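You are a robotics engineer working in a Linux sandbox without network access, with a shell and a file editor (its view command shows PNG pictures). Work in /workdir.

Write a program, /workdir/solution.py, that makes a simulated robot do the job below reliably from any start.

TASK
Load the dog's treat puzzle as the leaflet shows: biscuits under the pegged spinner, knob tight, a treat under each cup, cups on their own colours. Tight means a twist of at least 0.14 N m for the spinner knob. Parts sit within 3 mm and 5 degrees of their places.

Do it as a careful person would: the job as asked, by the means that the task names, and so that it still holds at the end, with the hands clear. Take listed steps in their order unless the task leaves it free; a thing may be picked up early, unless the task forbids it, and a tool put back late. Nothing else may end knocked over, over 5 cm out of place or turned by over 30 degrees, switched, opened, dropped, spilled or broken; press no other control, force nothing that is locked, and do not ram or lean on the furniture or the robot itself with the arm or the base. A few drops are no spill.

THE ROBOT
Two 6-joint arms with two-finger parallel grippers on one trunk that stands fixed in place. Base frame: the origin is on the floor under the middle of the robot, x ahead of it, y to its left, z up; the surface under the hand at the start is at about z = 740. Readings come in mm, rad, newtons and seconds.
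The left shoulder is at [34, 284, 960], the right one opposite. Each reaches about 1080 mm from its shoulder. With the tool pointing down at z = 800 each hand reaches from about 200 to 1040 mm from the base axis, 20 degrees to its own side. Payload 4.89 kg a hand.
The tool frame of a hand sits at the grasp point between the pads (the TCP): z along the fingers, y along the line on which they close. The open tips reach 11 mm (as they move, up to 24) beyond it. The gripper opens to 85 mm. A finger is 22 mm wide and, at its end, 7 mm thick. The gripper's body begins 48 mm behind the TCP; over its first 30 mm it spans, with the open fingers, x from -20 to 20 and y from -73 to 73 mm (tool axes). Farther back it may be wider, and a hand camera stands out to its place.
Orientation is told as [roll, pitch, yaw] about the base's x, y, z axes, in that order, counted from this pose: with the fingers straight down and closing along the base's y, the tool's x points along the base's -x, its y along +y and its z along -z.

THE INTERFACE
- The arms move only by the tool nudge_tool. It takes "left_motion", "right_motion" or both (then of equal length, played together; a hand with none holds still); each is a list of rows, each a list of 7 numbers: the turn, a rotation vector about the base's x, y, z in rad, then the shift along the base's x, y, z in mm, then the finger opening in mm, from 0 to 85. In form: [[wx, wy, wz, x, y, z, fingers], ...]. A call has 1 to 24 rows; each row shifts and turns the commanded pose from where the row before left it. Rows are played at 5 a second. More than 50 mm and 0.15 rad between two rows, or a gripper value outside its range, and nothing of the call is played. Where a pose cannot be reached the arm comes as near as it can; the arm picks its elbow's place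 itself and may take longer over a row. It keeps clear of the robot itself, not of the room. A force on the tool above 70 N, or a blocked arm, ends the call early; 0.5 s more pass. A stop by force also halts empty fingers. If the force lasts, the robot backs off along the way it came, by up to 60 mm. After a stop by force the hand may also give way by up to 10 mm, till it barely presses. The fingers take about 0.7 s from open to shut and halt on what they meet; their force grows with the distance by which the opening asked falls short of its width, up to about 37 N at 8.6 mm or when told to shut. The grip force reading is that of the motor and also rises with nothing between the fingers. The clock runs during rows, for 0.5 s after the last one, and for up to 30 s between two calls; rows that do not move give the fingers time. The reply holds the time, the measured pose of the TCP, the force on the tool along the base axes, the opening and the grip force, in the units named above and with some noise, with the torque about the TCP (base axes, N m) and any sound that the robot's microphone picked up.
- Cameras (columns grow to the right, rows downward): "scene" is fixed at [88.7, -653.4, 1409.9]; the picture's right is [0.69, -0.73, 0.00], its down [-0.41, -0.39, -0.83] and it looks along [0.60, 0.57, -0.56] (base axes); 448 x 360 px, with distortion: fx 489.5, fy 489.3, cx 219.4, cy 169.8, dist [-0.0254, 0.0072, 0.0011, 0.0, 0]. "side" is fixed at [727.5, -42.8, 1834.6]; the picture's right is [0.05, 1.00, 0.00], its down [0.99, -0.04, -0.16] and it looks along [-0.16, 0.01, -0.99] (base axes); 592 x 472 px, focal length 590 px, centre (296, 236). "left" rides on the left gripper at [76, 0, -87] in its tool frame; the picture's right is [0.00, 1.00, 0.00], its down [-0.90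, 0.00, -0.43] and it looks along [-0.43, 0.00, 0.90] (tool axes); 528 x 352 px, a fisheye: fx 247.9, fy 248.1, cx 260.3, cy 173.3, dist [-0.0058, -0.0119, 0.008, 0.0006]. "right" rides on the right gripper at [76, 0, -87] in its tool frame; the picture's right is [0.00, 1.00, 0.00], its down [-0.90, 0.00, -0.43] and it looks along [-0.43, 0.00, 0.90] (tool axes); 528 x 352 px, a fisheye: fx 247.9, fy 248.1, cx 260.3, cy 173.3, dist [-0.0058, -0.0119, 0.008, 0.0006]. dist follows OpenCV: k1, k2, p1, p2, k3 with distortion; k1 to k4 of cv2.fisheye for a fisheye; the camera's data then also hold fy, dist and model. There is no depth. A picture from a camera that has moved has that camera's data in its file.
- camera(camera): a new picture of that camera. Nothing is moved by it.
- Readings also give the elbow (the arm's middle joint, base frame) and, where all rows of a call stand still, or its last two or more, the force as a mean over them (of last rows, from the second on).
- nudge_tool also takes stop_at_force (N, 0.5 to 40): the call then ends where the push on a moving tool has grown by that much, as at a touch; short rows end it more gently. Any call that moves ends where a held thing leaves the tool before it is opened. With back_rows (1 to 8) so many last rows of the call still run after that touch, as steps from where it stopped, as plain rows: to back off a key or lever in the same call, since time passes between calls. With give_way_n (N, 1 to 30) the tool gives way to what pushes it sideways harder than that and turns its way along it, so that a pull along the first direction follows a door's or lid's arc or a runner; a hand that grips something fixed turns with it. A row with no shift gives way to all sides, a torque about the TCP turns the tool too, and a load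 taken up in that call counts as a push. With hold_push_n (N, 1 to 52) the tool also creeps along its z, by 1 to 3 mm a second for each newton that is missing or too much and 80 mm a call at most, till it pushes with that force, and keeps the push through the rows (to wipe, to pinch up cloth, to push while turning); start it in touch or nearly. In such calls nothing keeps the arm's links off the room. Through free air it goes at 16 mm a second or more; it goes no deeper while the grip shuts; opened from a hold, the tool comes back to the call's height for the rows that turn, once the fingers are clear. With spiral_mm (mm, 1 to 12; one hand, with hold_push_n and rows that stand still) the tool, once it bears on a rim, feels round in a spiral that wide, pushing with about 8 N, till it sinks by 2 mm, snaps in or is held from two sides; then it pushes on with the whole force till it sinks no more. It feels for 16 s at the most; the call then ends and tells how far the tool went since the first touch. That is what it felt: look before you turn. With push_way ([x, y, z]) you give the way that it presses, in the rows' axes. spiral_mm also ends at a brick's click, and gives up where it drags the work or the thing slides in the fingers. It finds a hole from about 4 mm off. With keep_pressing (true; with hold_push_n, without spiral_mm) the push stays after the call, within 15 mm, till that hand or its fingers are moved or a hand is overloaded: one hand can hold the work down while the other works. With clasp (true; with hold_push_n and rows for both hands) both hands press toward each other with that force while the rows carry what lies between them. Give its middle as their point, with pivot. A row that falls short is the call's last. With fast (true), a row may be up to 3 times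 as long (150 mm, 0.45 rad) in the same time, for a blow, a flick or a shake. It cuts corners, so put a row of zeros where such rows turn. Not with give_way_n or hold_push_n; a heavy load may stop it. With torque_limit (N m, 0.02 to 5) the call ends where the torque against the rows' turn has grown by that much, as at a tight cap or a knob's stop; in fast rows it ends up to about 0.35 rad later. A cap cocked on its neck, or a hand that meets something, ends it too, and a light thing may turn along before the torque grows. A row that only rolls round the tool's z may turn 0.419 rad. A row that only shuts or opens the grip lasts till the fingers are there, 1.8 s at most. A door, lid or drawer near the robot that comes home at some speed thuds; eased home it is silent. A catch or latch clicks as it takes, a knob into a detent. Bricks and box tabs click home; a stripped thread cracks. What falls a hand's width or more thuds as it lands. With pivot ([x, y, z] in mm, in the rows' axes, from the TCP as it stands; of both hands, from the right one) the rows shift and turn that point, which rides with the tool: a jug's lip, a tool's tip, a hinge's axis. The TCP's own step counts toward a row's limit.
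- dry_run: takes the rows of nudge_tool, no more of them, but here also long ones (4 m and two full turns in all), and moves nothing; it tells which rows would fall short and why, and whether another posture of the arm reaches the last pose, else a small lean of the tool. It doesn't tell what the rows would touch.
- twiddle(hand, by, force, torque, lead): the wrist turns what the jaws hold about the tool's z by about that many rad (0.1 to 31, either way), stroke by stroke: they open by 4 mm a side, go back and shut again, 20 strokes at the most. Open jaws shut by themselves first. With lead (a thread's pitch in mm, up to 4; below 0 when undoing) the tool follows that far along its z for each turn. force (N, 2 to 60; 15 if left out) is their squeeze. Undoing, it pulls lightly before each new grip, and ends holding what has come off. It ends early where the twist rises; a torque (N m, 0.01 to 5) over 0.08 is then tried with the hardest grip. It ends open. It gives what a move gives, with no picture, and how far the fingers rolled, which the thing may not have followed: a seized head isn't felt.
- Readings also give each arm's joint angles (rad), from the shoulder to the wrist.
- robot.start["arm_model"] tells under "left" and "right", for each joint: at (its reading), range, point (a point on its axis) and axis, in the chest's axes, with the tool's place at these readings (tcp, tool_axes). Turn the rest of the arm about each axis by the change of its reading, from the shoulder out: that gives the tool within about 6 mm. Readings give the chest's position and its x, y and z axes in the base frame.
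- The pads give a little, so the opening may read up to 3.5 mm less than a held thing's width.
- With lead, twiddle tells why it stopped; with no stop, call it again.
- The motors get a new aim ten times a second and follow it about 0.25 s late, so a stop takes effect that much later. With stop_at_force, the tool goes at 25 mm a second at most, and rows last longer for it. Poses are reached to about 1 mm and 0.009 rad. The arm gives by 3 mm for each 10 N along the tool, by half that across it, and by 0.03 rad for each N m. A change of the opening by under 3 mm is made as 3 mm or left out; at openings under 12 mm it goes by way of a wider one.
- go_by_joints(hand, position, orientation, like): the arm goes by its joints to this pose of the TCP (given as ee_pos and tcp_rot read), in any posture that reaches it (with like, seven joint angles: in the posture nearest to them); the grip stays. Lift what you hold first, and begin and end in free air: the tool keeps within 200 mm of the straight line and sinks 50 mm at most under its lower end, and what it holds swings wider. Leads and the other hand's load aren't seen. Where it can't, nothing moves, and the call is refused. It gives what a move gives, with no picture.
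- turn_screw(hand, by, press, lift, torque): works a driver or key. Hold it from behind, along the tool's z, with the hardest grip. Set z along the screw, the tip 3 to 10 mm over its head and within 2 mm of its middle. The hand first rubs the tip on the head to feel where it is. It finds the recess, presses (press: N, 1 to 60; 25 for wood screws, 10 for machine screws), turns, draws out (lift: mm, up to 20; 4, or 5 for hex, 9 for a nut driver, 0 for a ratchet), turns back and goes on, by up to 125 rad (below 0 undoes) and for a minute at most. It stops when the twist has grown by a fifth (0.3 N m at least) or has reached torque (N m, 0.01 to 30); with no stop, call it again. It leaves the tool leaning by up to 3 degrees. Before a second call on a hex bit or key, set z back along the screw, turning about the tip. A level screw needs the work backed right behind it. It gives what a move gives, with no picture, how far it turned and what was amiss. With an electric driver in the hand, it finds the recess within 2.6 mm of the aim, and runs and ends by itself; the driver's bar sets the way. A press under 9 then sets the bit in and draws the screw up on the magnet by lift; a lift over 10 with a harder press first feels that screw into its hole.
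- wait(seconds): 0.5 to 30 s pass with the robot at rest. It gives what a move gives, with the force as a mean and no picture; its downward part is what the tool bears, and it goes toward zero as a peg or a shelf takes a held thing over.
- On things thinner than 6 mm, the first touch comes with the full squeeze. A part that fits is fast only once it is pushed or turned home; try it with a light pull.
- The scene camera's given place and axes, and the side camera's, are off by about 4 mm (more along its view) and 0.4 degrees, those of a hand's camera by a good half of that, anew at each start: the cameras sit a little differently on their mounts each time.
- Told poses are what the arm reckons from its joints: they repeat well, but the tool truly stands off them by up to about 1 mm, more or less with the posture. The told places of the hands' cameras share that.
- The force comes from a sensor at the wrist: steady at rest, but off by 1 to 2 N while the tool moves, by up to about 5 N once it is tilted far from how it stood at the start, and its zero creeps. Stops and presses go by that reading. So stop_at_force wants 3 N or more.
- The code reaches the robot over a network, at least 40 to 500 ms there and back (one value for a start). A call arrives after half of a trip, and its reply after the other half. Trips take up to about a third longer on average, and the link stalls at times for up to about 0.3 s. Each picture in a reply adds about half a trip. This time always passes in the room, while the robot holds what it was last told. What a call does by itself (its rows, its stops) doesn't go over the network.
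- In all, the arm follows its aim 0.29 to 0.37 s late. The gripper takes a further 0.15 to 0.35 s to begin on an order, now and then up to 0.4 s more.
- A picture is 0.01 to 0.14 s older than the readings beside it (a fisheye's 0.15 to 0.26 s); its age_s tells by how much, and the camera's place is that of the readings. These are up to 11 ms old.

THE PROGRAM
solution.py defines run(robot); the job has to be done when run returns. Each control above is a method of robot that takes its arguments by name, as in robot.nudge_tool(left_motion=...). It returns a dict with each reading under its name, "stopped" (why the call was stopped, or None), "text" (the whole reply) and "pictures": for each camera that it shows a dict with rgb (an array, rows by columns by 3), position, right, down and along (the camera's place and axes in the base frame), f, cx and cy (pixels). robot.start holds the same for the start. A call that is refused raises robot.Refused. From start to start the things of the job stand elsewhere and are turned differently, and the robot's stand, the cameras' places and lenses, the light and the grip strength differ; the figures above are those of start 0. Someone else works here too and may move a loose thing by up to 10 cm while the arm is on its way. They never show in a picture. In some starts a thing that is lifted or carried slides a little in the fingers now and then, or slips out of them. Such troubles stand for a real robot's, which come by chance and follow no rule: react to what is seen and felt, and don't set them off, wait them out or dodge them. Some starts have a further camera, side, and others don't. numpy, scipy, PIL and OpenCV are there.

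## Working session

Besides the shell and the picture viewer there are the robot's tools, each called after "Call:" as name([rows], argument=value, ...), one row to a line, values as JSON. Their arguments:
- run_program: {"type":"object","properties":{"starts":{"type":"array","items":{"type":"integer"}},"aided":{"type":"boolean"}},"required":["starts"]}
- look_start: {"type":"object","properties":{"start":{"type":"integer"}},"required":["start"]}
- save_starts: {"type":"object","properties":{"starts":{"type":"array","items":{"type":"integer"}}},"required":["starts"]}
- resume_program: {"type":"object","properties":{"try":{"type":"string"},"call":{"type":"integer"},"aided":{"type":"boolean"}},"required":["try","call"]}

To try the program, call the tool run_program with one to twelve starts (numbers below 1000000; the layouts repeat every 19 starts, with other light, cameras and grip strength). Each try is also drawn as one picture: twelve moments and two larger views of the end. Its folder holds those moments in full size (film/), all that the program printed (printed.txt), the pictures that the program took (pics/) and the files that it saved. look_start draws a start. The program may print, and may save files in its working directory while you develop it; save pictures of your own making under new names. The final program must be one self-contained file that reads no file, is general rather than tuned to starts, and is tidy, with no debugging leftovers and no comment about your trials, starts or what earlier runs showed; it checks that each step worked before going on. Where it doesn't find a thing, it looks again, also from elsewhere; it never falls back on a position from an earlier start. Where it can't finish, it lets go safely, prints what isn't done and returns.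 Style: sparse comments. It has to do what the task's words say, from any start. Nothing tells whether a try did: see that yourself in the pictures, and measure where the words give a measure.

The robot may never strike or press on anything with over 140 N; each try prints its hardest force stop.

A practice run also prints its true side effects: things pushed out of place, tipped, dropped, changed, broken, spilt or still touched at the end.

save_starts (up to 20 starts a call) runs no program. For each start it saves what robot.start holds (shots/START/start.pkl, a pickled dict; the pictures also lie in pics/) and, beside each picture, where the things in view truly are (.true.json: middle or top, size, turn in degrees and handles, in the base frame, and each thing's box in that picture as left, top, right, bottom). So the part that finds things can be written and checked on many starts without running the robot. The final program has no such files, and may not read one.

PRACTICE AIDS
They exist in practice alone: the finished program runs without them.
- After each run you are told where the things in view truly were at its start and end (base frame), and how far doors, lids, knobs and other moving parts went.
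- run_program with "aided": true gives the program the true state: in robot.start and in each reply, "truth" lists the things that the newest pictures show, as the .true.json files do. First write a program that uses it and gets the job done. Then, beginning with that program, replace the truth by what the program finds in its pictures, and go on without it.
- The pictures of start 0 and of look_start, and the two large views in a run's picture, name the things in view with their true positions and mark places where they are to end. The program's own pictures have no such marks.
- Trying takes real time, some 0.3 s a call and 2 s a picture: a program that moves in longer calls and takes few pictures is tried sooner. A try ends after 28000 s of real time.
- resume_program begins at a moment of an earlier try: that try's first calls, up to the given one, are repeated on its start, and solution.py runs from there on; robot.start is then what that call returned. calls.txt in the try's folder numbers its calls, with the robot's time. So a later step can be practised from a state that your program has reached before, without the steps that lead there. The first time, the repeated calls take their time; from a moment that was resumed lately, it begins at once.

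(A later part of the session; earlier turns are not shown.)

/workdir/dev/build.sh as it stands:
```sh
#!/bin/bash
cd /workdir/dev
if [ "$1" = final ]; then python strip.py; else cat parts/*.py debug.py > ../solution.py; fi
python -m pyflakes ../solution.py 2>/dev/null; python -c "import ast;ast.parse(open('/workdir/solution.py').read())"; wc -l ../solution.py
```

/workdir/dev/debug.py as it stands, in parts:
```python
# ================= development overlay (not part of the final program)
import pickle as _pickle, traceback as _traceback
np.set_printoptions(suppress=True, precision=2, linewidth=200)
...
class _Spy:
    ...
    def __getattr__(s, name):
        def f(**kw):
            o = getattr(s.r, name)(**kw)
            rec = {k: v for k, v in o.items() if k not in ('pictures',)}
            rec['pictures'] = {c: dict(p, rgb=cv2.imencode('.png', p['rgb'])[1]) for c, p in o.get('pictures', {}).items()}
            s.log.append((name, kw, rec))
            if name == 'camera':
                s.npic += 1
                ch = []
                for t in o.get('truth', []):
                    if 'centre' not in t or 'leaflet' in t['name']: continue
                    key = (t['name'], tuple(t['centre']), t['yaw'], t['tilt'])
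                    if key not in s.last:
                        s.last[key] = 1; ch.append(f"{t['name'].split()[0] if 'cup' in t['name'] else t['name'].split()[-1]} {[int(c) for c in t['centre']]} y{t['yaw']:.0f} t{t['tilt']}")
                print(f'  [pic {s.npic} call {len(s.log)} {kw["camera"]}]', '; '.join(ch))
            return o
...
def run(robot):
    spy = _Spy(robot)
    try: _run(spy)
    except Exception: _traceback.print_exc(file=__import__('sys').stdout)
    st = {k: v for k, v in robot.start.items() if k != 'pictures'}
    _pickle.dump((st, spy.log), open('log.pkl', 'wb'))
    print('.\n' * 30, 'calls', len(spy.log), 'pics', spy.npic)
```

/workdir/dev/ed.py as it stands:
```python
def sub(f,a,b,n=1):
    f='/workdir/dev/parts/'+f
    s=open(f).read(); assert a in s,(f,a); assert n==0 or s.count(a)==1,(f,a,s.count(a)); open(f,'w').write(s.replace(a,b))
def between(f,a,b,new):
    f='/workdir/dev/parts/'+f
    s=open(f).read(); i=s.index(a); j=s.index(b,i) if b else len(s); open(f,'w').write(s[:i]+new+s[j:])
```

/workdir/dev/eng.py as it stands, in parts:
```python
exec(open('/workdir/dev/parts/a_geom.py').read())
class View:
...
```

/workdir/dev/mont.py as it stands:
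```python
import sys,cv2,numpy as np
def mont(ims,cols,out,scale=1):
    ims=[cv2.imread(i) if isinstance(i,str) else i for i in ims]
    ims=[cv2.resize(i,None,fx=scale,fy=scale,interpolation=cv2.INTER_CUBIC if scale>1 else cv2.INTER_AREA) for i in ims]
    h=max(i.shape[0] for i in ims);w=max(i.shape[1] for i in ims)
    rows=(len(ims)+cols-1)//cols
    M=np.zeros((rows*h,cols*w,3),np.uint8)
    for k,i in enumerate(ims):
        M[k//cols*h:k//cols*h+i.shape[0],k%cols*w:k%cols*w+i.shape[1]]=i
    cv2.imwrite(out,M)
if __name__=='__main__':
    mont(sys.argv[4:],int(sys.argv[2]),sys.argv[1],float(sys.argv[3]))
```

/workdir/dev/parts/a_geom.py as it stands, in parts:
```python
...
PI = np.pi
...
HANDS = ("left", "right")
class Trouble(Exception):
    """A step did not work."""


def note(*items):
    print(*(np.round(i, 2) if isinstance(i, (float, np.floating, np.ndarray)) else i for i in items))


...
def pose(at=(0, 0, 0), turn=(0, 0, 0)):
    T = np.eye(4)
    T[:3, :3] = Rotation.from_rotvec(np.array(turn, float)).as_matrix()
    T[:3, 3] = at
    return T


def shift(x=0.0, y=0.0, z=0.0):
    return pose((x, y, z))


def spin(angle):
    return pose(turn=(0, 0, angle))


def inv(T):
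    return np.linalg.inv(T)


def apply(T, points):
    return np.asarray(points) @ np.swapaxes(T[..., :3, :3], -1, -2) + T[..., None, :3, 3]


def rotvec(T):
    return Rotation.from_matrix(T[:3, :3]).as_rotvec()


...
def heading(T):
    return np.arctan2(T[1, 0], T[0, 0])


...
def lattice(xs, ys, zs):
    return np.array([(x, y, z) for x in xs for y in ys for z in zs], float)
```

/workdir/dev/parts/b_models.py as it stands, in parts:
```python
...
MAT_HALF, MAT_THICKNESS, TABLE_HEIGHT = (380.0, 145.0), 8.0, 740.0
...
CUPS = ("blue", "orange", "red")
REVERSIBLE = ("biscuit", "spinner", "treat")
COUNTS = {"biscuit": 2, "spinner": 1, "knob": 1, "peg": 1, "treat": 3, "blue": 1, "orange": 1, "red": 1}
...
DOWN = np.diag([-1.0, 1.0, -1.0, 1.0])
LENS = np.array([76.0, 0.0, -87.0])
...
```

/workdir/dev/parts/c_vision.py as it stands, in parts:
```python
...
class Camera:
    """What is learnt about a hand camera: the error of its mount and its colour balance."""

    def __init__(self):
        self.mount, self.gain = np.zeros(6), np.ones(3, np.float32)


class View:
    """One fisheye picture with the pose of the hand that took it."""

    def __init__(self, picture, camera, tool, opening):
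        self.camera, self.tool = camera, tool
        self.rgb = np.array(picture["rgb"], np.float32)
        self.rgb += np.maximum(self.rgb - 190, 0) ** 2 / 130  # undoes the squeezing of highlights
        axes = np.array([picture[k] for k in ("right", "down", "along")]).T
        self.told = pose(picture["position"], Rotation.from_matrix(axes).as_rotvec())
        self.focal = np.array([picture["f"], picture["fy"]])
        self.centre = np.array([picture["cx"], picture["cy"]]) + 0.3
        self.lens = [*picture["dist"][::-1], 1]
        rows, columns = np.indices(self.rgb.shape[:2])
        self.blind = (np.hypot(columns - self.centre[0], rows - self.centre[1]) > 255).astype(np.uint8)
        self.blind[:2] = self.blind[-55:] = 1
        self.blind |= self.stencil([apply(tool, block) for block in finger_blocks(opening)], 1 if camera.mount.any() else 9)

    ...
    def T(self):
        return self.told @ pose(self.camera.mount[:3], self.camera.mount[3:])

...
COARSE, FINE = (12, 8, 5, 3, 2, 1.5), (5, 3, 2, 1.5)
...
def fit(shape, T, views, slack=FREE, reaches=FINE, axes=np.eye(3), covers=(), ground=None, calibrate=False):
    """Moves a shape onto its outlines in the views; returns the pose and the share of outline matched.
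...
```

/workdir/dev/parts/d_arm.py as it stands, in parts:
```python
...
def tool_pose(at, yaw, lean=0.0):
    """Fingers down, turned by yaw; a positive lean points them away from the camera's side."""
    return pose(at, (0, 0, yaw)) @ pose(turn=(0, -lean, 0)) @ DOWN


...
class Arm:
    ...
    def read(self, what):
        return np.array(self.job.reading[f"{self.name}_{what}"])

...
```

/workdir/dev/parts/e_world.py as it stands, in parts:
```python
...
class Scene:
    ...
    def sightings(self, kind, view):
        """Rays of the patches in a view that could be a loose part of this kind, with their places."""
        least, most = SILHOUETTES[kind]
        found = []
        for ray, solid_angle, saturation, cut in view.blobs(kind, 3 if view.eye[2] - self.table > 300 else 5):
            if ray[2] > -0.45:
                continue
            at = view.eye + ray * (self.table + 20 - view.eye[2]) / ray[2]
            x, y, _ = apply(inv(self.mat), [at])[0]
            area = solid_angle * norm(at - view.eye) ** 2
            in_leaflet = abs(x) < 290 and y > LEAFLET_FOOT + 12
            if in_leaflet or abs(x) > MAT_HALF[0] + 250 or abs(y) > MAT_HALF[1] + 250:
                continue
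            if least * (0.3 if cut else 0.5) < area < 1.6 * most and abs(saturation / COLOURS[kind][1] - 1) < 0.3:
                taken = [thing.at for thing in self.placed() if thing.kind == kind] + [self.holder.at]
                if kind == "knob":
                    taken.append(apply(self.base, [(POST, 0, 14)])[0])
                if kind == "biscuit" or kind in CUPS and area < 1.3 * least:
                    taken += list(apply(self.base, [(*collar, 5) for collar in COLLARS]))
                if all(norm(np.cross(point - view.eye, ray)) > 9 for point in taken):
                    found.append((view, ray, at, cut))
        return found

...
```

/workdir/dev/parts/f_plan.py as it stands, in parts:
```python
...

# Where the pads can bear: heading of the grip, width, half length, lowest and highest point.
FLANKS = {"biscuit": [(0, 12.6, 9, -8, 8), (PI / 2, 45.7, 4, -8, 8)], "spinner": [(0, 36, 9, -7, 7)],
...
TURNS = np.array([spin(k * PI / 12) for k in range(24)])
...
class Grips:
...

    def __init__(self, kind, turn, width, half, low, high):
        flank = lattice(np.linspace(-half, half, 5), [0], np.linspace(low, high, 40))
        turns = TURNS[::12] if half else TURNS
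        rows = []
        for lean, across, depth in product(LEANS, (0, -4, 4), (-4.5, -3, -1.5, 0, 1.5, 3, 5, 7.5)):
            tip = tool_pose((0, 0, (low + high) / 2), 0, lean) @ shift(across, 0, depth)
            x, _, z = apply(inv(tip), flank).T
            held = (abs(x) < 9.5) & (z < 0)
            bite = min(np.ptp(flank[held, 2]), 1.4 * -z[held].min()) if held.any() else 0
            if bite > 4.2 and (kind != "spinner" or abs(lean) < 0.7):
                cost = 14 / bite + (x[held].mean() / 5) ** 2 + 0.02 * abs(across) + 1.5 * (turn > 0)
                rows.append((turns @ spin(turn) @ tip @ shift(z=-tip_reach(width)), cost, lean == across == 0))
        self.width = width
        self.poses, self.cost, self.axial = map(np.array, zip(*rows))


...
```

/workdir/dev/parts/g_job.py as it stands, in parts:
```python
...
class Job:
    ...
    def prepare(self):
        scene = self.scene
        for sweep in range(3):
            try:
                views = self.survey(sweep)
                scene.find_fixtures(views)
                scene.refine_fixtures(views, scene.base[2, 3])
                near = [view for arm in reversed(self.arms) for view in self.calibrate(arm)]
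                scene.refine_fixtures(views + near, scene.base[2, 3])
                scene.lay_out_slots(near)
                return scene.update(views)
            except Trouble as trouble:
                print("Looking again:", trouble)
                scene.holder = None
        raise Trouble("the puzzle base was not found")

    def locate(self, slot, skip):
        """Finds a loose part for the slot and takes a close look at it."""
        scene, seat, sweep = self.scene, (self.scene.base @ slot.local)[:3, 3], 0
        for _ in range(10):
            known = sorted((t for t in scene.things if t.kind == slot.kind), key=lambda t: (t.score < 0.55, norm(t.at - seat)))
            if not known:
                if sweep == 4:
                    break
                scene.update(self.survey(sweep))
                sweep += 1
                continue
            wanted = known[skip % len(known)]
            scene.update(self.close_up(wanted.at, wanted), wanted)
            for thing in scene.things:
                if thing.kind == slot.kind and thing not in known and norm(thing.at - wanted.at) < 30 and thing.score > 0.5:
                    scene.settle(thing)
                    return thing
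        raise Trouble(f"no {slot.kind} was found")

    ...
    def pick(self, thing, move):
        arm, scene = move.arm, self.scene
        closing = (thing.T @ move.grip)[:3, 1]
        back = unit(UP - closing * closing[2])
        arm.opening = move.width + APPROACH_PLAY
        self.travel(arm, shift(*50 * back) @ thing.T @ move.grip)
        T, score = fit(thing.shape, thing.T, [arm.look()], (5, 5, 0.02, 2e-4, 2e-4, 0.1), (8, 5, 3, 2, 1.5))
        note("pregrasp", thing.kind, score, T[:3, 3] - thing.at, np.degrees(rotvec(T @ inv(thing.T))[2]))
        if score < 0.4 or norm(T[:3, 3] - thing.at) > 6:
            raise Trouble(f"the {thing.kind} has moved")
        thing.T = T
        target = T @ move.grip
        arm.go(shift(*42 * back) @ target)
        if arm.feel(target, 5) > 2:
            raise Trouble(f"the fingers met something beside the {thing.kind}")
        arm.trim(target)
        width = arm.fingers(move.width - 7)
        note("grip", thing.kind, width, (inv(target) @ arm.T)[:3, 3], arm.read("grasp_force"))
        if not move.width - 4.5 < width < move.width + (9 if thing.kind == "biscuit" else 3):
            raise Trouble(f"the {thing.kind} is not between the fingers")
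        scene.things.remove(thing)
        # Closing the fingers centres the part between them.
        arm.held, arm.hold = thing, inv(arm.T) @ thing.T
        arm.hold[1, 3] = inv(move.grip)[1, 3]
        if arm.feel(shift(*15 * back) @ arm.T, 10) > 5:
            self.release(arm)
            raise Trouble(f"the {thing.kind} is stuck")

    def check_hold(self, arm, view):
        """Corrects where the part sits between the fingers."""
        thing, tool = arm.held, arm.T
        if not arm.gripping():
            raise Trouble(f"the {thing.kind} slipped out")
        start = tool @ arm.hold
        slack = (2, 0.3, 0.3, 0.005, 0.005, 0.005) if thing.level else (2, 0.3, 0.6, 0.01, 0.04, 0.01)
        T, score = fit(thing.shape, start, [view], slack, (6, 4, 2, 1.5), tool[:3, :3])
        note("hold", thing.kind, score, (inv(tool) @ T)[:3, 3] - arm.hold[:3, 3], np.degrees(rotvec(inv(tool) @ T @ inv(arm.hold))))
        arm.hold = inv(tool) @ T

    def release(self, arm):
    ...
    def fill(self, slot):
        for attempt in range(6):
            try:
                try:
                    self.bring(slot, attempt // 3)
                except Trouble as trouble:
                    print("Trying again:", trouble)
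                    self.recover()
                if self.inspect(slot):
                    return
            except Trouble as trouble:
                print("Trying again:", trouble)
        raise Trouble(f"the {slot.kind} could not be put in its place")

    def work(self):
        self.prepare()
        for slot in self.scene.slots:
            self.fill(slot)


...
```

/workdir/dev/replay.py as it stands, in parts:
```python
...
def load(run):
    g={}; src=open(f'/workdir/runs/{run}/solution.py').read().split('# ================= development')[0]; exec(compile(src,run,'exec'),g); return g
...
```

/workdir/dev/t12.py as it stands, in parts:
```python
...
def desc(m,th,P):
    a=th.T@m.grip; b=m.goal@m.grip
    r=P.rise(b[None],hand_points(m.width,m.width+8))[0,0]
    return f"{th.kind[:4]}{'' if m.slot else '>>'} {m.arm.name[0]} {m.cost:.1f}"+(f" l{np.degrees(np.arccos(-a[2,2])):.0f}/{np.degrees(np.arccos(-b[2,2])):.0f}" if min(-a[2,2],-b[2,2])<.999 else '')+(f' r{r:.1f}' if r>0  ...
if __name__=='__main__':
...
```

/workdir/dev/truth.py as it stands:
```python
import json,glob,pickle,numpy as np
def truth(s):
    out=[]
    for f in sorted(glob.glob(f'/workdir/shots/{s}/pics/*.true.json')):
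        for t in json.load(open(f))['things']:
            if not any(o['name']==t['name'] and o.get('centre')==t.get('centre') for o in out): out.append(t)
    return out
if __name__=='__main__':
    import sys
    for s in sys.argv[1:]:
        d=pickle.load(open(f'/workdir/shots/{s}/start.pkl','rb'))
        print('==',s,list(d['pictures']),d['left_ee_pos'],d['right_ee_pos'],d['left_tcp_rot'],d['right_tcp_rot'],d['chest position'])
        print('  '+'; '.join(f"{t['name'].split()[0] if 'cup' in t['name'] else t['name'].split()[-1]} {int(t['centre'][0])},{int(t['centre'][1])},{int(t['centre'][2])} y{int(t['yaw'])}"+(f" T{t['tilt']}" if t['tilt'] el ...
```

```bash
cd /workdir/dev; cat > t14.py <<'E'
from off import *
import sys
for run in sys.argv[1:]:
  st,log=pickle.load(open(f'/workdir/runs/{run}/log.pkl','rb'))
  last=st; D={h:[] for h in HANDS}
  for i,(n,kw,o) in enumerate(log):
    if n=='camera':
        h=kw['camera']; p=o['pictures'][h]
        T=pose(last[h+'_ee_pos'],Rotation.from_euler('xyz',last[h+'_tcp_rot']).as_rotvec())@DOWN
        C=pose(p['position'],Rotation.from_matrix(np.array([p[k] for k in ("right","down","along")]).T).as_rotvec())
        d=C[:3,3]-apply(T,[LENS])[0]; X=inv(T)@C
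        D[h].append(np.r_[d,X[:3,3]-LENS,1000*rotvec(X@inv(pose(turn=(0,-0.4446,0))@spin(PI/2))),heading(T@DOWN)])
    else: last=o
  for h in HANDS:
    A=np.array(D[h]); print(run,h,len(A),'\n mean',A.mean(0),'\n sd  ',A.std(0)); print(A[3:9])
E
python t14.py 011_start4 011_start0
```

```text
011_start4 left 33 
 mean [ 0.29 -1.8   0.48 -0.83 -1.44 -0.4   0.65  1.4  -0.08 -0.32] 
 sd   [0.2  0.32 0.18 0.63 0.58 0.23 1.06 0.94 1.86 0.5 ]
[[ 0.12 -1.71  0.69 -0.94 -1.56 -0.32  0.67  1.8  -1.09 -0.36]
 [ 0.1  -1.39  0.55  0.87 -0.89 -0.84  0.06  0.78  2.38  0.95]
 [ 0.33 -1.83  0.24 -0.9  -1.6  -0.38 -0.11  1.77 -0.31 -0.36]
 [-0.08 -2.    0.45 -2.04  0.08  0.17  2.65 -0.63 -0.42 -1.65]
 [ 0.26 -1.93  0.6  -1.96 -0.55 -0.13  0.51 -0.25 -0.42 -1.15]
 [ 0.43 -1.5   0.65 -0.6  -1.5  -0.5   0.53  1.33  0.96  0.  ]]
011_start4 right 55 
 mean [ 0.33 -0.31  1.14 -0.4  -0.32 -1.08  0.39  1.3   0.21  0.19] 
 sd   [0.2  0.33 0.21 0.33 0.33 0.21 1.57 1.05 1.53 0.51]
[[ 0.14 -0.1   1.64 -0.81 -0.15 -1.43  0.14  2.91  1.38  0.36]
 [ 0.24  0.25  1.25 -0.58 -0.26 -1.12 -2.08  0.69  1.08  1.67]
 [ 0.36 -0.3   0.92 -0.09 -0.4  -0.95  0.24  1.84  0.17  0.37]
 [ 0.13 -0.64  1.15 -0.9  -0.28 -0.92  3.25  1.19 -0.42 -0.93]
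 [ 0.49 -0.74  1.   -0.66 -0.85 -0.79 -1.03 -0.35  1.62  0.3 ]
 [ 0.61 -0.34  1.21 -0.96 -0.5  -0.87 -0.73  1.49  1.72  0.29]]
011_start0 left 91 
 mean [-0.41  1.05  0.3   0.56  0.89 -0.3   0.45  0.73  0.04 -0.22] 
 sd   [0.2  0.2  0.16 0.36 0.32 0.18 0.93 0.71 0.73 0.35]
[[-0.54  1.08  0.5   0.66  0.73 -0.87  0.37  1.52 -1.76 -0.46]
 [-0.73  1.01 -0.06 -0.24  1.22  0.13 -1.14  1.02  0.79  0.85]
 [-0.32  0.83  0.3   0.69  0.6  -0.2   1.16  1.42 -0.81 -0.46]
 [-0.46  0.8   0.34  0.56 -0.6  -0.54  2.4   0.21  0.23 -1.76]
 [-0.37  1.    0.25  0.58  0.9  -0.25 -0.2   1.63  0.13 -0.22]
 [-0.47  1.2   0.55  0.72  1.07 -0.55  0.33  1.53  1.04 -0.22]]
011_start0 right 87 
 mean [-0.54  0.1   0.44  0.49  0.22 -0.44 -0.21  0.76  0.24  0.26] 
 sd   [0.18 0.21 0.19 0.21 0.19 0.18 0.73 0.69 0.6  0.3 ]
[[-0.22  0.13  0.65 -0.14  0.19 -0.65  0.88  1.69  1.38  0.37]
 [-0.54  0.    0.65 -0.24  0.54 -0.6  -1.81  0.57  1.21  1.67]
 [-0.78  0.19  0.5   0.73  0.45 -0.39  0.93  0.6  -0.24  0.36]
 [-0.09  0.37  0.14  0.29  0.14 -0.24  0.48  0.61 -0.43 -0.94]
 [-0.66  0.07  0.37  0.66  0.07 -0.37  0.1   0.89  0.32 -0.  ]
 [-0.74  0.3   0.33  0.74  0.3  -0.33  0.59  0.59 -0.4  -0.  ]]
```

```bash
cd /workdir; ls -l --time-style=full-iso runs/011_start4 runs/011_start0 | cut -c30-; ls -l --time-style=full-iso runs/011_start4/pics | sed -n '2p;$p'; cd dev; python - <<'E'
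from ed import *
sub('c_vision.py','''    """What is learnt about a hand camera: the error of its mount and its colour balance."""

    def __init__(self):
        self.mount, self.gain = np.zeros(6), np.ones(3, np.float32)
''','''    """What is learnt about a hand camera: its mount's error, its offset from the arm's readings, its colours."""

    def __init__(self):
        self.mount, self.gain = np.zeros(6), np.ones(3, np.float32)
        self.offset, self.pictures = np.zeros(3), 0
''')
sub('c_vision.py','''        self.camera, self.tool = camera, tool
''','''        self.camera = camera
        camera.pictures += 1
        camera.offset += (picture["position"] - apply(tool, [LENS])[0] - camera.offset) / camera.pictures
''')
sub('c_vision.py','''        return self.told @ pose(self.camera.mount[:3], self.camera.mount[3:])''','''        return shift(*-self.camera.offset) @ self.told @ pose(self.camera.mount[:3], self.camera.mount[3:])''')
sub('c_vision.py','''    """One fisheye picture with the pose of the hand that took it."""''','''    """One fisheye picture, with the pixels that the hand's own fingers hide."""''')
between('f_plan.py','# Where the pads','LEANS =','''# Where the pads can bear: heading of the grip, width, places along the part, lowest and highest point.
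FLANKS = {"biscuit": [(PI / 2, 45.7, (-4, 4), -8, 8), (0, 20.3, (16.7,), -8, 8), (0, 20.3, (-16.7,), -8, 8)],
          "spinner": [(0, 36, (-8, -4, 0, 4, 8), -7, 7)], "knob": [(0, 29.8, (0,), -4.5, 9.5)],
          "peg": [(0, 16, (0,), 2.7, 22.5)], "treat": [(0, 20, (0,), -6.6, 6.6)],
          **{colour: [(0, 41.4, (0,), -10, 15)] for colour in CUPS}}
''')
sub('f_plan.py','''    def __init__(self, kind, turn, width, half, low, high):
        flank = lattice(np.linspace(-half, half, 5), [0], np.linspace(low, high, 40))
        turns = TURNS[::12] if half else TURNS
''','''    def __init__(self, kind, turn, width, places, low, high):
        flank = lattice(places, [0], np.linspace(low, high, 40))
        turns = TURNS[::12] if kind in BONES else TURNS
''')
sub('f_plan.py','tool_pose((0, 0, (low + high) / 2), 0, lean)','tool_pose(flank.mean(0), 0, lean)')
sub('f_plan.py','+ 1.5 * (turn > 0)','+ abs(np.mean(places)) / 6')
sub('b_models.py','REVERSIBLE = ("biscuit", "spinner", "treat")','BONES = ("biscuit", "spinner")\nREVERSIBLE = (*BONES, "treat")')
sub('g_job.py','move.width + (9 if thing.kind == "biscuit" else 3)','move.width + 3')
sub('e_world.py','abs(x) > MAT_HALF[0] + 250 or abs(y) > MAT_HALF[1] + 250:','abs(x) > MAT_HALF[0] + 250 or not -MAT_HALF[1] - 80 < y < MAT_HALF[1] + 250:')
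sub('g_job.py','(2, 0.3, 0.3, 0.005, 0.005, 0.005) if thing.level else (2, 0.3, 0.6, 0.01, 0.04, 0.01)','(2, 0.5, 0.3, 0.005, 0.005, 0.005) if thing.level else (2, 0.5, 0.6, 0.01, 0.04, 0.01)')
E
sed -i "s/(' W' if m.width>45 else '')/(' END' if m.width==20.3 else '')/" t12.py
(python t12.py 0 1 2 3 4 5 6 7 8 9 > /tmp/o1 2>/dev/null & python t12.py 10 11 12 13 14 15 16 17 18 > /tmp/o2 2>/dev/null; wait); cat /tmp/o1 /tmp/o2 | sed 's/; spin.*//'
```

```text
9100 1970-01-01 00:00:00.000000000 +0000 calls.txt
4096 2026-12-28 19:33:14.498725271 +0000 film
8500 1970-01-01 00:00:00.000000000 +0000 film.png
9178 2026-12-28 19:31:55.830721953 +0000 log.pkl
6384 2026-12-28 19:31:39.720113380 +0000 pics
5828 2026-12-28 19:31:55.830721953 +0000 printed.txt
6453 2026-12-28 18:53:21.815992562 +0000 solution.py



7394 1970-01-01 00:00:00.000000000 +0000 calls.txt
4096 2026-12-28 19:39:34.010741278 +0000 film
2175 1970-01-01 00:00:00.000000000 +0000 film.png
9179 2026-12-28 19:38:20.238738166 +0000 log.pkl
2288 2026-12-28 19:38:04.006453793 +0000 pics
0709 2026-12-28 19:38:20.238738166 +0000 printed.txt
6453 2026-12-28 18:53:23.440788024 +0000 solution.py
-rw-r--r-- 1 agent agent    271 1970-01-01 00:00:00.000000000 +0000 000_left.json
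-rw-r--r-- 1 agent agent 275351 1970-01-01 00:00:00.000000000 +0000 387_right.png
0 bisc l 6.0 r6.6; bisc r 7.8 l9/9 r8.3
1 bisc l 6.1 r6.6; bisc l 5.9 r6.6
2 bisc l 5.7 r6.6; bisc l 6.7 l9/9 r8.3
3 bisc l 6.0 r6.6; bisc l 6.3 l9/9 r8.3
4 bisc r 7.3 l17/17 r8.6; bisc l 5.7 r6.6
5 bisc l 6.4 l23/0 r6.6; bisc l 6.1 r6.6
6 bisc l 6.0 r6.6; bisc l 6.0 r6.6
7 bisc l 5.8 r6.6; bisc l 5.9 r6.6
8 bisc l 6.1 l9/9 r8.3; bisc l 5.9 l26/nan r6.6
9 bisc l 5.8 r6.6; bisc l 6.0 l18/0 r6.6
10 bisc l 5.8 r6.6; bisc l 6.1 l23/0 r6.6
11 bisc l 5.9 r6.6; bisc l 6.5 l9/9 r8.3
12 bisc l 6.2 r6.6; bisc l 5.7 r6.6
13 bisc l 5.8 r6.6; bisc l 5.7 r6.6
14 bisc l 5.7 r6.6; bisc l 5.9 r6.6
15 bisc l 7.4 l17/17 r8.8; bisc l 5.7 r6.6
16 bisc l 5.8 r6.6; bisc>> l 10.1 l44/46; bisc l 5.7 r6.6
17 bisc l 5.9 r6.6; bisc l 5.9 r6.6
18 bisc r 7.8 l26/26 r8.6; bisc l 6.3 l9/9 r8.3
```

```bash
cd /workdir/dev; python - <<'E'
from ed import *
sub('a_geom.py','''    """A step did not work."""
''','''    """A step did not work, but may be tried again."""


class Hopeless(Exception):
    """The job cannot go on."""
''')
sub('g_job.py','''                if sweep == 4:
                    break
''','''                if sweep == 3:
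                    raise Hopeless(f"no {slot.kind} was found")
''')
sub('g_job.py','raise Trouble(f"no {slot.kind} was found")','raise Trouble(f"no clear view of the {slot.kind}")')
sub('g_job.py','raise Trouble("the puzzle base was not found")','raise Hopeless("the puzzle base was not found")')
sub('g_job.py','raise Trouble(f"the {slot.kind} could not be put in its place")','raise Hopeless(f"the {slot.kind} could not be put in its place")')
sub('g_job.py','''    except Trouble as trouble:
        missing''','''    except Hopeless as trouble:
        missing''')
sub('g_job.py','for attempt in range(6):','for attempt in range(4):')
sub('g_job.py','attempt // 3','attempt // 2')
sub('g_job.py','''        arm.hold = inv(tool) @ T
''','''        wide = [fit(thing.shape, shift(*dz * tool[:3, 2]) @ start, [view], (3, 0.5, 6, 0.01, 0.2, 0.03), COARSE, tool[:3, :3]) for dz in (0, 6)]
        slid, better = max(wide, key=lambda pair: pair[1])
        note("wide", thing.kind, better, (inv(tool) @ slid)[:3, 3] - arm.hold[:3, 3], np.degrees(rotvec(inv(tool) @ slid @ inv(arm.hold))))
        arm.hold = inv(tool) @ (slid if better > score + 0.15 else T)
''')
E
python - <<'E'
s=open('/workdir/dev/debug.py').read()
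s=s.replace("import pickle as _pickle,","import time as _time, pickle as _pickle,")
s=s.replace("            o = getattr(s.r, name)(**kw)\n","            t0 = _time.time(); o = getattr(s.r, name)(**kw)\n")
s=s.replace("            s.log.append","            rec['real'] = (t0, _time.time(), _time.process_time())\n            s.log.append")
s=s.replace("print('.\\n' * 30, 'calls'","print('\\n' * 3000, 'calls'")
open('/workdir/dev/debug.py','w').write(s)
E
grep -n "3000" debug.py; ./build.sh
```

```text
34:    print('\n' * 3000, 'calls', len(spy.log), 'pics', spy.npic)
1385 ../solution.py
```

Call:
run_program(starts=[19,20,21,22,24,25,27,28,29,34,35,37], aided=true)

```text
start 19: the program ran to its end; ended at 668 s after 303 calls; force stops 0; side effects: none; picture: runs/012_start19/film.png
truly, at the start (base frame, mm): treat puzzle base middle [690.0, -40.0, 775.0], turned -90.0 degrees; bone biscuit middle [562.0, -99.0, 756.0], turned 149.0 degrees; bone biscuit middle [675.0, 147.0, 756.0], turned -22.0 degrees; bone spinner middle [778.0, 268.0, 755.0], turned -32.0 degrees; lock peg middle [772.0, -321.0, 772.0], turned 71.0 degrees; round treat middle [652.0, -267.0, 756.0], turned 178.0 degrees; red paw cup middle [644.0, -350.0, 766.0], turned -5.0 degrees; round treat middle [540.0, -16.0, 756.0], turned 131.0 degrees; orange paw cup middle [753.0, -408.0, 766.0], turned -141.0 degrees; round treat middle [547.0, -295.0, 756.0], turned -47.0 degrees; blue paw cup middle [517.0, -165.0, 762.0], turned -33.0 degrees; spinner knob middle [759.0, 147.0, 759.0], turned -111.0 degrees; grey feeding mat middle [680.0, -40.0, 754.0], turned -90.0 degrees; treat puzzle leaflet middle [944.0, -30.0, 873.0], turned -90.0 degrees
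truly, at the end (base frame, mm): treat puzzle base middle [690.0, -40.0, 775.0], turned -90.0 degrees; bone biscuit middle [689.0, -56.0, 766.0], turned -179.0 degrees; bone biscuit middle [690.0, 57.0, 766.0], turned 179.0 degrees; bone spinner middle [690.0, 0.0, 783.0], turned -90.0 degrees; lock peg middle [690.0, -32.0, 787.0], turned 145.0 degrees; round treat middle [744.0, -138.0, 784.0], turned -161.0 degrees; red paw cup middle [635.0, -138.0, 794.0], turned -89.0 degrees; round treat middle [689.0, -137.0, 784.0], turned 123.0 degrees; orange paw cup middle [690.0, -138.0, 794.0], turned -93.0 degrees; round treat middle [635.0, -137.0, 784.0], turned -25.0 degrees; blue paw cup middle [745.0, -138.0, 794.0], turned -82.0 degrees; spinner knob middle [689.0, 0.0, 802.0], turned -130.0 degrees














































































































































































































































































































































































































































































































































































































































































































































































































































































































































































































































































































































































































































































































































































































































































































































































































































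


































































































































































































































































































































































































































































































































































































































































































































































































































































































































 calls 303 pics 80

start 20: the program ran to its end; ended at 190 s after 122 calls; force stops 0; side effects: none; picture: runs/012_start20/film.png
truly, at the start (base frame, mm): treat puzzle base middle [835.0, 133.0, 775.0], turned -89.0 degrees; bone biscuit middle [685.0, 126.0, 756.0], turned 151.0 degrees; bone biscuit middle [714.0, 430.0, 756.0], turned -138.0 degrees; bone spinner middle [867.0, 468.0, 755.0], turned -166.0 degrees; lock peg middle [900.0, -228.0, 772.0], turned 59.0 degrees; round treat middle [748.0, -234.0, 756.0], turned 119.0 degrees; red paw cup middle [917.0, -120.0, 766.0], turned 41.0 degrees; round treat middle [771.0, -165.0, 756.0], turned 39.0 degrees; orange paw cup middle [668.0, -146.0, 762.0], turned 114.0 degrees; round treat middle [945.0, -228.0, 756.0], turned 114.0 degrees; blue paw cup middle [837.0, -230.0, 766.0], turned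 -2.0 degrees; spinner knob middle [696.0, 485.0, 759.0], turned -107.0 degrees; grey feeding mat middle [825.0, 133.0, 754.0], turned -89.0 degrees
truly, at the end (base frame, mm): treat puzzle base middle [835.0, 133.0, 775.0], turned -89.0 degrees; bone biscuit middle [731.0, 147.0, 758.0], turned 74.0 degrees; bone biscuit middle [741.0, -75.0, 756.0], turned -121.0 degrees; bone spinner middle [867.0, 468.0, 755.0], turned -166.0 degrees; lock peg middle [900.0, -228.0, 772.0], turned 59.0 degrees; round treat middle [748.0, -234.0, 756.0], turned 119.0 degrees; red paw cup middle [917.0, -120.0, 766.0], turned 41.0 degrees; round treat middle [771.0, -165.0, 756.0], turned 39.0 degrees; orange paw cup middle [668.0, -146.0, 762.0], turned 114.0 degrees; round treat middle [945.0, -228.0, 756.0], turned 114.0 degrees; blue paw cup middle [837.0, -230.0, 766.0], turned -2.0 degrees; spinner knob middle [696.0, 485.0, 759.0], turned -107.0 degrees
























































































































































































































































































































































































































































































































































































































































































































































































































































































































































































































































































































































































































































































































































































































































































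
























































































































































































































































































































































































































































































































































































































































































































































































































































































































































































































































































 calls 122 pics 39

start 21: the program ran to its end; ended at 841 s after 391 calls; force stops 0; side effects: none; picture: runs/012_start21/film.png
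truly, at the start (base frame, mm): treat puzzle base middle [698.0, 93.0, 775.0], turned 90.0 degrees; bone biscuit middle [821.0, 324.0, 756.0], turned -133.0 degrees; bone biscuit middle [580.0, 283.0, 756.0], turned 115.0 degrees; bone spinner middle [728.0, 333.0, 755.0], turned -91.0 degrees; lock peg middle [798.0, -224.0, 772.0], turned 74.0 degrees; round treat middle [820.0, 118.0, 756.0], turned 29.0 degrees; red paw cup middle [720.0, -180.0, 766.0], turned -160.0 degrees; round treat middle [531.0, -230.0, 756.0], turned 171.0 degrees; orange paw cup middle [701.0, -93.0, 766.0], turned 97.0 degrees; round treat middle [648.0, -116.0, 756.0], turned -55.0 degrees; blue paw cup middle [755.0, -302.0, 766.0], turned -142.0 degrees; spinner knob middle [567.0, 80.0, 759.0], turned -153.0 degrees; grey feeding mat middle [679.0, 71.0, 754.0], turned -91.0 degrees; treat puzzle leaflet middle [951.0, 47.0, 873.0], turned -89.0 degrees
truly, at the end (base frame, mm): treat puzzle base middle [698.0, 98.0, 775.0], turned 90.0 degrees; bone biscuit middle [699.0, 114.0, 766.0], turned 180.0 degrees; bone biscuit middle [698.0, 1.0, 766.0], turned 0.0 degrees; bone spinner middle [698.0, 58.0, 783.0], turned 89.0 degrees; lock peg middle [699.0, 89.0, 787.0], turned 73.0 degrees; round treat middle [644.0, 196.0, 784.0], turned 19.0 degrees; red paw cup middle [755.0, 195.0, 794.0], turned 88.0 degrees; round treat middle [754.0, 196.0, 784.0], turned -146.0 degrees; orange paw cup middle [700.0, 196.0, 794.0], turned 89.0 degrees; round treat middle [699.0, 195.0, 784.0], turned -46.0 degrees; blue paw cup middle [644.0, 195.0, 794.0], turned 88.0 degrees; spinner knob middle [698.0, 58.0, 802.0], turned -110.0 degrees
































































































































































































































































































































































































































































































































































































































































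
















































































































































































































































































































































































































































































































































































































































































































































































































































































































































































































































































































































































































































































































































































































































































































































































































































































































































































































































































































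 calls 391 pics 97

start 22: the program ran to its end; ended at 256 s after 156 calls; force stops 0; side effects: puzzle biscuit1 broken; picture: runs/012_start22/film.png
truly, at the start (base frame, mm): treat puzzle base middle [841.0, 3.0, 775.0], turned -90.0 degrees; bone biscuit middle [791.0, 231.0, 756.0], turned -165.0 degrees; bone biscuit middle [956.0, 314.0, 756.0], turned -130.0 degrees; bone spinner middle [679.0, 214.0, 754.0], turned -92.0 degrees; lock peg middle [963.0, 134.0, 772.0], turned 178.0 degrees; round treat middle [687.0, -294.0, 756.0], turned 180.0 degrees; red paw cup middle [702.0, -102.0, 766.0], turned 72.0 degrees; round treat middle [902.0, -206.0, 756.0], turned -113.0 degrees; orange paw cup middle [717.0, -362.0, 766.0], turned 162.0 degrees; round treat middle [721.0, -10.0, 756.0], turned 37.0 degrees; blue paw cup middle [929.0, -327.0, 766.0], turned 35.0 degrees; spinner knob middle [713.0, 93.0, 759.0], turned 13.0 degrees; grey feeding mat middle [831.0, 3.0, 754.0], turned -90.0 degrees
truly, at the end (base frame, mm): treat puzzle base middle [841.0, 3.0, 775.0], turned -90.0 degrees; bone biscuit middle [842.0, 99.0, 766.0], turned -180.0 degrees; bone biscuit middle [842.0, -13.0, 766.0], turned 179.0 degrees; bone spinner middle [679.0, 214.0, 754.0], turned -92.0 degrees; lock peg middle [963.0, 134.0, 772.0], turned 178.0 degrees; round treat middle [687.0, -294.0, 756.0], turned 180.0 degrees; red paw cup middle [702.0, -102.0, 766.0], turned 72.0 degrees; round treat middle [902.0, -206.0, 756.0], turned -113.0 degrees; orange paw cup middle [717.0, -362.0, 766.0], turned 162.0 degrees; round treat middle [721.0, -10.0, 756.0], turned 37.0 degrees; blue paw cup middle [929.0, -327.0, 766.0], turned 35.0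 degrees; spinner knob middle [713.0, 93.0, 759.0], turned 13.0 degrees
























































































































































































































































































































































































































































































































































































































































































































































































































































































































































































































































































































































































































































































































































































































































































































































































































































































































































































































































































































































































































































































































































































































































































































































































































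
























































































































































 calls 156 pics 53

start 24: the program ran to its end; ended at 222 s after 133 calls; force stops 0; side effects: none; picture: runs/012_start24/film.png
truly, at the start (base frame, mm): treat puzzle base middle [790.0, 47.0, 775.0], turned -90.0 degrees; bone biscuit middle [633.0, 206.0, 755.0], turned -136.0 degrees; bone biscuit middle [704.0, 403.0, 756.0], turned 11.0 degrees; bone spinner middle [738.0, 283.0, 755.0], turned -102.0 degrees; lock peg middle [917.0, -99.0, 772.0], turned 0.0 degrees; round treat middle [915.0, -58.0, 756.0], turned -34.0 degrees; red paw cup middle [797.0, -310.0, 766.0], turned 60.0 degrees; round treat middle [621.0, 118.0, 750.0], turned -89.0 degrees; orange paw cup middle [778.0, -157.0, 766.0], turned 96.0 degrees; round treat middle [875.0, -296.0, 756.0], turned 49.0 degrees; blue paw cup middle [652.0, -273.0, 766.0], turned 32.0 degrees; spinner knob middle [916.0, 19.0, 759.0], turned 155.0 degrees; grey feeding mat middle [780.0, 47.0, 754.0], turned -90.0 degrees
truly, at the end (base frame, mm): treat puzzle base middle [790.0, 47.0, 775.0], turned -90.0 degrees; bone biscuit middle [671.0, 300.0, 756.0], turned -88.0 degrees; bone biscuit middle [848.0, 276.0, 756.0], turned -91.0 degrees; bone spinner middle [738.0, 283.0, 755.0], turned -102.0 degrees; lock peg middle [917.0, -99.0, 772.0], turned 0.0 degrees; round treat middle [915.0, -58.0, 756.0], turned -34.0 degrees; red paw cup middle [797.0, -310.0, 766.0], turned 60.0 degrees; round treat middle [621.0, 118.0, 750.0], turned -89.0 degrees; orange paw cup middle [778.0, -157.0, 766.0], turned 96.0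 degrees; round treat middle [875.0, -296.0, 756.0], turned 49.0 degrees; blue paw cup middle [652.0, -273.0, 766.0], turned 32.0 degrees; spinner knob middle [916.0, 19.0, 759.0], turned 155.0 degrees






















































































































































































































































































































































































































































































































































































































































































































































































































































































































































































































































































































































































































































































































































































































































































































































































































































































































































































































































































































































































































































































































































































































































































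


























































































































































































































































































 calls 133 pics 40

start 25: the program ran to its end; ended at 262 s after 133 calls; force stops 0; side effects: none; picture: runs/012_start25/film.png
truly, at the start (base frame, mm): treat puzzle base middle [789.0, 68.0, 775.0], turned -90.0 degrees; bone biscuit middle [734.0, 442.0, 756.0], turned 25.0 degrees; bone biscuit middle [808.0, 253.0, 756.0], turned -29.0 degrees; bone spinner middle [900.0, 384.0, 755.0], turned -136.0 degrees; lock peg middle [750.0, -119.0, 772.0], turned 140.0 degrees; round treat middle [867.0, -292.0, 756.0], turned 135.0 degrees; red paw cup middle [919.0, -248.0, 766.0], turned -6.0 degrees; round treat middle [658.0, -88.0, 756.0], turned 114.0 degrees; orange paw cup middle [804.0, -128.0, 766.0], turned 79.0 degrees; round treat middle [805.0, -242.0, 756.0], turned -42.0 degrees; blue paw cup middle [620.0, 87.0, 763.0], turned 80.0 degrees; spinner knob middle [673.0, 391.0, 759.0], turned 32.0 degrees; grey feeding mat middle [779.0, 68.0, 754.0], turned -90.0 degrees
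truly, at the end (base frame, mm): treat puzzle base middle [789.0, 68.0, 775.0], turned -90.0 degrees; bone biscuit middle [707.0, 297.0, 756.0], turned 90.0 degrees; bone biscuit middle [804.0, 271.0, 756.0], turned -90.0 degrees; bone spinner middle [900.0, 384.0, 755.0], turned -136.0 degrees; lock peg middle [750.0, -119.0, 772.0], turned 140.0 degrees; round treat middle [867.0, -292.0, 756.0], turned 135.0 degrees; red paw cup middle [919.0, -248.0, 766.0], turned -6.0 degrees; round treat middle [658.0, -88.0, 756.0], turned 114.0 degrees; orange paw cup middle [804.0, -128.0, 766.0], turned 79.0 degrees; round treat middle [805.0, -242.0, 756.0], turned -42.0 degrees; blue paw cup middle [620.0, 87.0, 763.0], turned 80.0 degrees; spinner knob middle [673.0, 391.0, 759.0], turned 32.0 degrees



















































































































































































































































































































































































































































































































































































































































































































































































































































































































































































































































































































































































































































































































































































































































































































































































































































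





























































































































































































































































































































































































































































































































































































































































































































































































































































































































 calls 133 pics 40

start 27: the program ran to its end; ended at 320 s after 196 calls; force stops 0; side effects: puzzle biscuit1 broken; picture: runs/012_start27/film.png
truly, at the start (base frame, mm): treat puzzle base middle [792.0, -4.0, 775.0], turned -175.0 degrees; bone biscuit middle [702.0, 212.0, 756.0], turned 58.0 degrees; bone biscuit middle [678.0, 302.0, 754.0], turned -108.0 degrees; bone spinner middle [929.0, 274.0, 755.0], turned -102.0 degrees; lock peg middle [952.0, -306.0, 772.0], turned -31.0 degrees; round treat middle [694.0, -128.0, 756.0], turned 177.0 degrees; red paw cup middle [881.0, -205.0, 766.0], turned 0.0 degrees; round treat middle [883.0, -419.0, 756.0], turned 9.0 degrees; orange paw cup middle [829.0, -330.0, 766.0], turned 161.0 degrees; round treat middle [885.0, -365.0, 756.0], turned 144.0 degrees; blue paw cup middle [680.0, -427.0, 762.0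], turned -69.0 degrees; spinner knob middle [794.0, 289.0, 759.0], turned 144.0 degrees; grey feeding mat middle [830.0, -40.0, 754.0], turned -90.0 degrees
truly, at the end (base frame, mm): treat puzzle base middle [792.0, -4.0, 775.0], turned -175.0 degrees; bone biscuit middle [717.0, 144.0, 756.0], turned 74.0 degrees; bone biscuit middle [717.0, 303.0, 756.0], turned -91.0 degrees; bone spinner middle [929.0, 274.0, 755.0], turned -102.0 degrees; lock peg middle [952.0, -306.0, 772.0], turned -31.0 degrees; round treat middle [694.0, -128.0, 756.0], turned 177.0 degrees; red paw cup middle [881.0, -205.0, 766.0], turned 0.0 degrees; round treat middle [883.0, -419.0, 756.0], turned 9.0 degrees; orange paw cup middle [829.0, -330.0, 766.0], turned 161.0 degrees; round treat middle [885.0, -365.0, 756.0], turned 144.0 degrees; blue paw cup middle [680.0, -427.0, 762.0], turned -69.0 degrees; spinner knob middle [794.0, 289.0, 759.0], turned 144.0 degrees

















































































































































































































































































































































































































































































































































































































































































































































































































































































































































































































































































































































































































































































































































































































































































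































































































































































































































































































































































































































































































































































































































































































































































































































































































































































































































































































 calls 196 pics 50

start 28: the program ran to its end; ended at 708 s after 353 calls; force stops 0; side effects: none; picture: runs/012_start28/film.png
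truly, at the start (base frame, mm): treat puzzle base middle [797.0, 26.0, 775.0], turned -89.0 degrees; bone biscuit middle [652.0, 182.0, 756.0], turned -70.0 degrees; bone biscuit middle [630.0, 251.0, 753.0], turned -125.0 degrees; bone spinner middle [774.0, 347.0, 755.0], turned 156.0 degrees; lock peg middle [654.0, -22.0, 772.0], turned -41.0 degrees; round treat middle [825.0, -240.0, 756.0], turned 110.0 degrees; red paw cup middle [654.0, -295.0, 766.0], turned 56.0 degrees; round treat middle [854.0, -303.0, 756.0], turned -23.0 degrees; orange paw cup middle [925.0, -239.0, 766.0], turned -54.0 degrees; round treat middle [732.0, -165.0, 756.0], turned 77.0 degrees; blue paw cup middle [634.0, 30.0, 764.0], turned 11.0 degrees; spinner knob middle [729.0, 242.0, 759.0], turned -129.0 degrees; grey feeding mat middle [787.0, 26.0, 754.0], turned -89.0 degrees
truly, at the end (base frame, mm): treat puzzle base middle [797.0, 28.0, 775.0], turned -89.0 degrees; bone biscuit middle [796.0, 124.0, 766.0], turned -179.0 degrees; bone biscuit middle [798.0, 13.0, 766.0], turned -178.0 degrees; bone spinner middle [797.0, 68.0, 783.0], turned 91.0 degrees; lock peg middle [797.0, 36.0, 787.0], turned -93.0 degrees; round treat middle [798.0, -69.0, 784.0], turned 127.0 degrees; red paw cup middle [744.0, -70.0, 794.0], turned -95.0 degrees; round treat middle [744.0, -70.0, 784.0], turned -13.0 degrees; orange paw cup middle [799.0, -69.0, 794.0], turned -92.0 degrees; round treat middle [854.0, -69.0, 784.0], turned 86.0 degrees; blue paw cup middle [853.0, -69.0, 794.0], turned -90.0 degrees; spinner knob middle [796.0, 68.0, 802.0], turned -63.0 degrees

































































































































































































































































































































































































































































































































































































































































































































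















































































































































































































































































































































































































































































































































































































































































































































































































































































































































































































































































































































































































































































































































































































































































































































































































































































































































































































































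 calls 353 pics 91

start 29: the program ran to its end; ended at 196 s after 119 calls; force stops 0; side effects: none; picture: runs/012_start29/film.png
truly, at the start (base frame, mm): treat puzzle base middle [790.0, 10.0, 775.0], turned -90.0 degrees; bone biscuit middle [888.0, 273.0, 756.0], turned -83.0 degrees; bone biscuit middle [629.0, 296.0, 754.0], turned 115.0 degrees; bone spinner middle [825.0, 272.0, 755.0], turned -90.0 degrees; lock peg middle [628.0, -310.0, 764.0], turned 169.0 degrees; round treat middle [641.0, -357.0, 756.0], turned 140.0 degrees; red paw cup middle [758.0, -272.0, 766.0], turned -147.0 degrees; round treat middle [638.0, 16.0, 756.0], turned 30.0 degrees; orange paw cup middle [627.0, -156.0, 764.0], turned -110.0 degrees; round treat middle [839.0, -359.0, 756.0], turned 115.0 degrees; blue paw cup middle [830.0, -307.0, 766.0], turned -93.0 degrees; spinner knob middle [720.0, 364.0, 759.0], turned -50.0 degrees; grey feeding mat middle [780.0, 10.0, 754.0], turned -90.0 degrees
truly, at the end (base frame, mm): treat puzzle base middle [790.0, 10.0, 775.0], turned -90.0 degrees; bone biscuit middle [749.0, 283.0, 756.0], turned -90.0 degrees; bone biscuit middle [627.0, 294.0, 753.0], turned 120.0 degrees; bone spinner middle [825.0, 272.0, 755.0], turned -90.0 degrees; lock peg middle [628.0, -310.0, 764.0], turned 169.0 degrees; round treat middle [641.0, -357.0, 756.0], turned 140.0 degrees; red paw cup middle [758.0, -272.0, 766.0], turned -147.0 degrees; round treat middle [638.0, 16.0, 756.0], turned 30.0 degrees; orange paw cup middle [627.0, -156.0, 764.0], turned -110.0 degrees; round treat middle [839.0, -359.0, 756.0], turned 115.0 degrees; blue paw cup middle [830.0, -307.0, 766.0], turned -93.0 degrees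; spinner knob middle [720.0, 364.0, 759.0], turned -50.0 degrees






























































































































































































































































































































































































































































































































































































































































































































































































































































































































































































































































































































































































































































































































































































































































































































































































































































































































































































































































































































































































































































































































































































































































































































































































































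


















































































































































 calls 119 pics 38

start 34: the program ran to its end; ended at 274 s after 158 calls; force stops 0; side effects: none; picture: runs/012_start34/film.png
truly, at the start (base frame, mm): treat puzzle base middle [840.0, 10.0, 775.0], turned -90.0 degrees; bone biscuit middle [750.0, 377.0, 756.0], turned -71.0 degrees; bone biscuit middle [966.0, 111.0, 756.0], turned 59.0 degrees; bone spinner middle [877.0, 361.0, 755.0], turned 122.0 degrees; lock peg middle [761.0, -175.0, 772.0], turned -62.0 degrees; round treat middle [668.0, 17.0, 750.0], turned 96.0 degrees; red paw cup middle [872.0, -337.0, 766.0], turned -19.0 degrees; round treat middle [704.0, -139.0, 756.0], turned 157.0 degrees; orange paw cup middle [698.0, -187.0, 766.0], turned -89.0 degrees; round treat middle [772.0, -358.0, 756.0], turned -166.0 degrees; blue paw cup middle [672.0, -329.0, 763.0], turned -161.0 degrees; spinner knob middle [837.0, 193.0, 759.0], turned 60.0 degrees; grey feeding mat middle [830.0, 10.0, 754.0], turned -90.0 degrees
truly, at the end (base frame, mm): treat puzzle base middle [840.0, 10.0, 775.0], turned -90.0 degrees; bone biscuit middle [719.0, 283.0, 756.0], turned -90.0 degrees; bone biscuit middle [797.0, 283.0, 756.0], turned 90.0 degrees; bone spinner middle [877.0, 361.0, 755.0], turned 122.0 degrees; lock peg middle [761.0, -175.0, 772.0], turned -62.0 degrees; round treat middle [668.0, 17.0, 750.0], turned 96.0 degrees; red paw cup middle [872.0, -337.0, 766.0], turned -19.0 degrees; round treat middle [704.0, -139.0, 756.0], turned 157.0 degrees; orange paw cup middle [698.0, -187.0, 766.0], turned -89.0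 degrees; round treat middle [772.0, -358.0, 756.0], turned -166.0 degrees; blue paw cup middle [672.0, -329.0, 763.0], turned -161.0 degrees; spinner knob middle [837.0, 193.0, 759.0], turned 60.0 degrees


















































































































































































































































































































































































































































































































































































































































































































































































































































































































































































































































































































































































































































































































































































































































































































































































































































































































































































































































































































































































































































































































































































































































































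






























































































































































































































































































 calls 158 pics 44

start 35: the program ran to its end; ended at 307 s after 160 calls; force stops 0; side effects: none; picture: runs/012_start35/film.png
truly, at the start (base frame, mm): treat puzzle base middle [790.0, 10.0, 775.0], turned -90.0 degrees; bone biscuit middle [645.0, -8.0, 756.0], turned 32.0 degrees; bone biscuit middle [615.0, 228.0, 750.0], turned 77.0 degrees; bone spinner middle [838.0, 309.0, 755.0], turned -79.0 degrees; lock peg middle [902.0, -242.0, 772.0], turned 25.0 degrees; round treat middle [746.0, -169.0, 756.0], turned 162.0 degrees; red paw cup middle [725.0, -363.0, 766.0], turned -121.0 degrees; round treat middle [653.0, -321.0, 756.0], turned 160.0 degrees; orange paw cup middle [824.0, -190.0, 766.0], turned 36.0 degrees; round treat middle [670.0, -86.0, 756.0], turned -32.0 degrees; blue paw cup middle [869.0, -360.0, 766.0], turned -46.0 degrees; spinner knob middle [918.0, 19.0, 759.0], turned 98.0 degrees; grey feeding mat middle [780.0, 10.0, 754.0], turned -90.0 degrees
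truly, at the end (base frame, mm): treat puzzle base middle [790.0, 10.0, 775.0], turned -90.0 degrees; bone biscuit middle [748.0, 284.0, 756.0], turned 90.0 degrees; bone biscuit middle [670.0, 284.0, 756.0], turned 90.0 degrees; bone spinner middle [838.0, 309.0, 755.0], turned -79.0 degrees; lock peg middle [902.0, -242.0, 772.0], turned 25.0 degrees; round treat middle [746.0, -169.0, 756.0], turned 162.0 degrees; red paw cup middle [725.0, -363.0, 766.0], turned -121.0 degrees; round treat middle [653.0, -321.0, 756.0], turned 160.0 degrees; orange paw cup middle [824.0, -190.0, 766.0], turned 36.0 degrees; round treat middle [670.0, -86.0, 756.0], turned -32.0 degrees; blue paw cup middle [869.0, -360.0, 766.0], turned -46.0 degrees; spinner knob middle [918.0, 19.0, 759.0], turned 98.0 degrees


















































































































































































































































































































































































































































































































































































































































































































































































































































































































































































































































































































































































































































































































































































































































































































































































































































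























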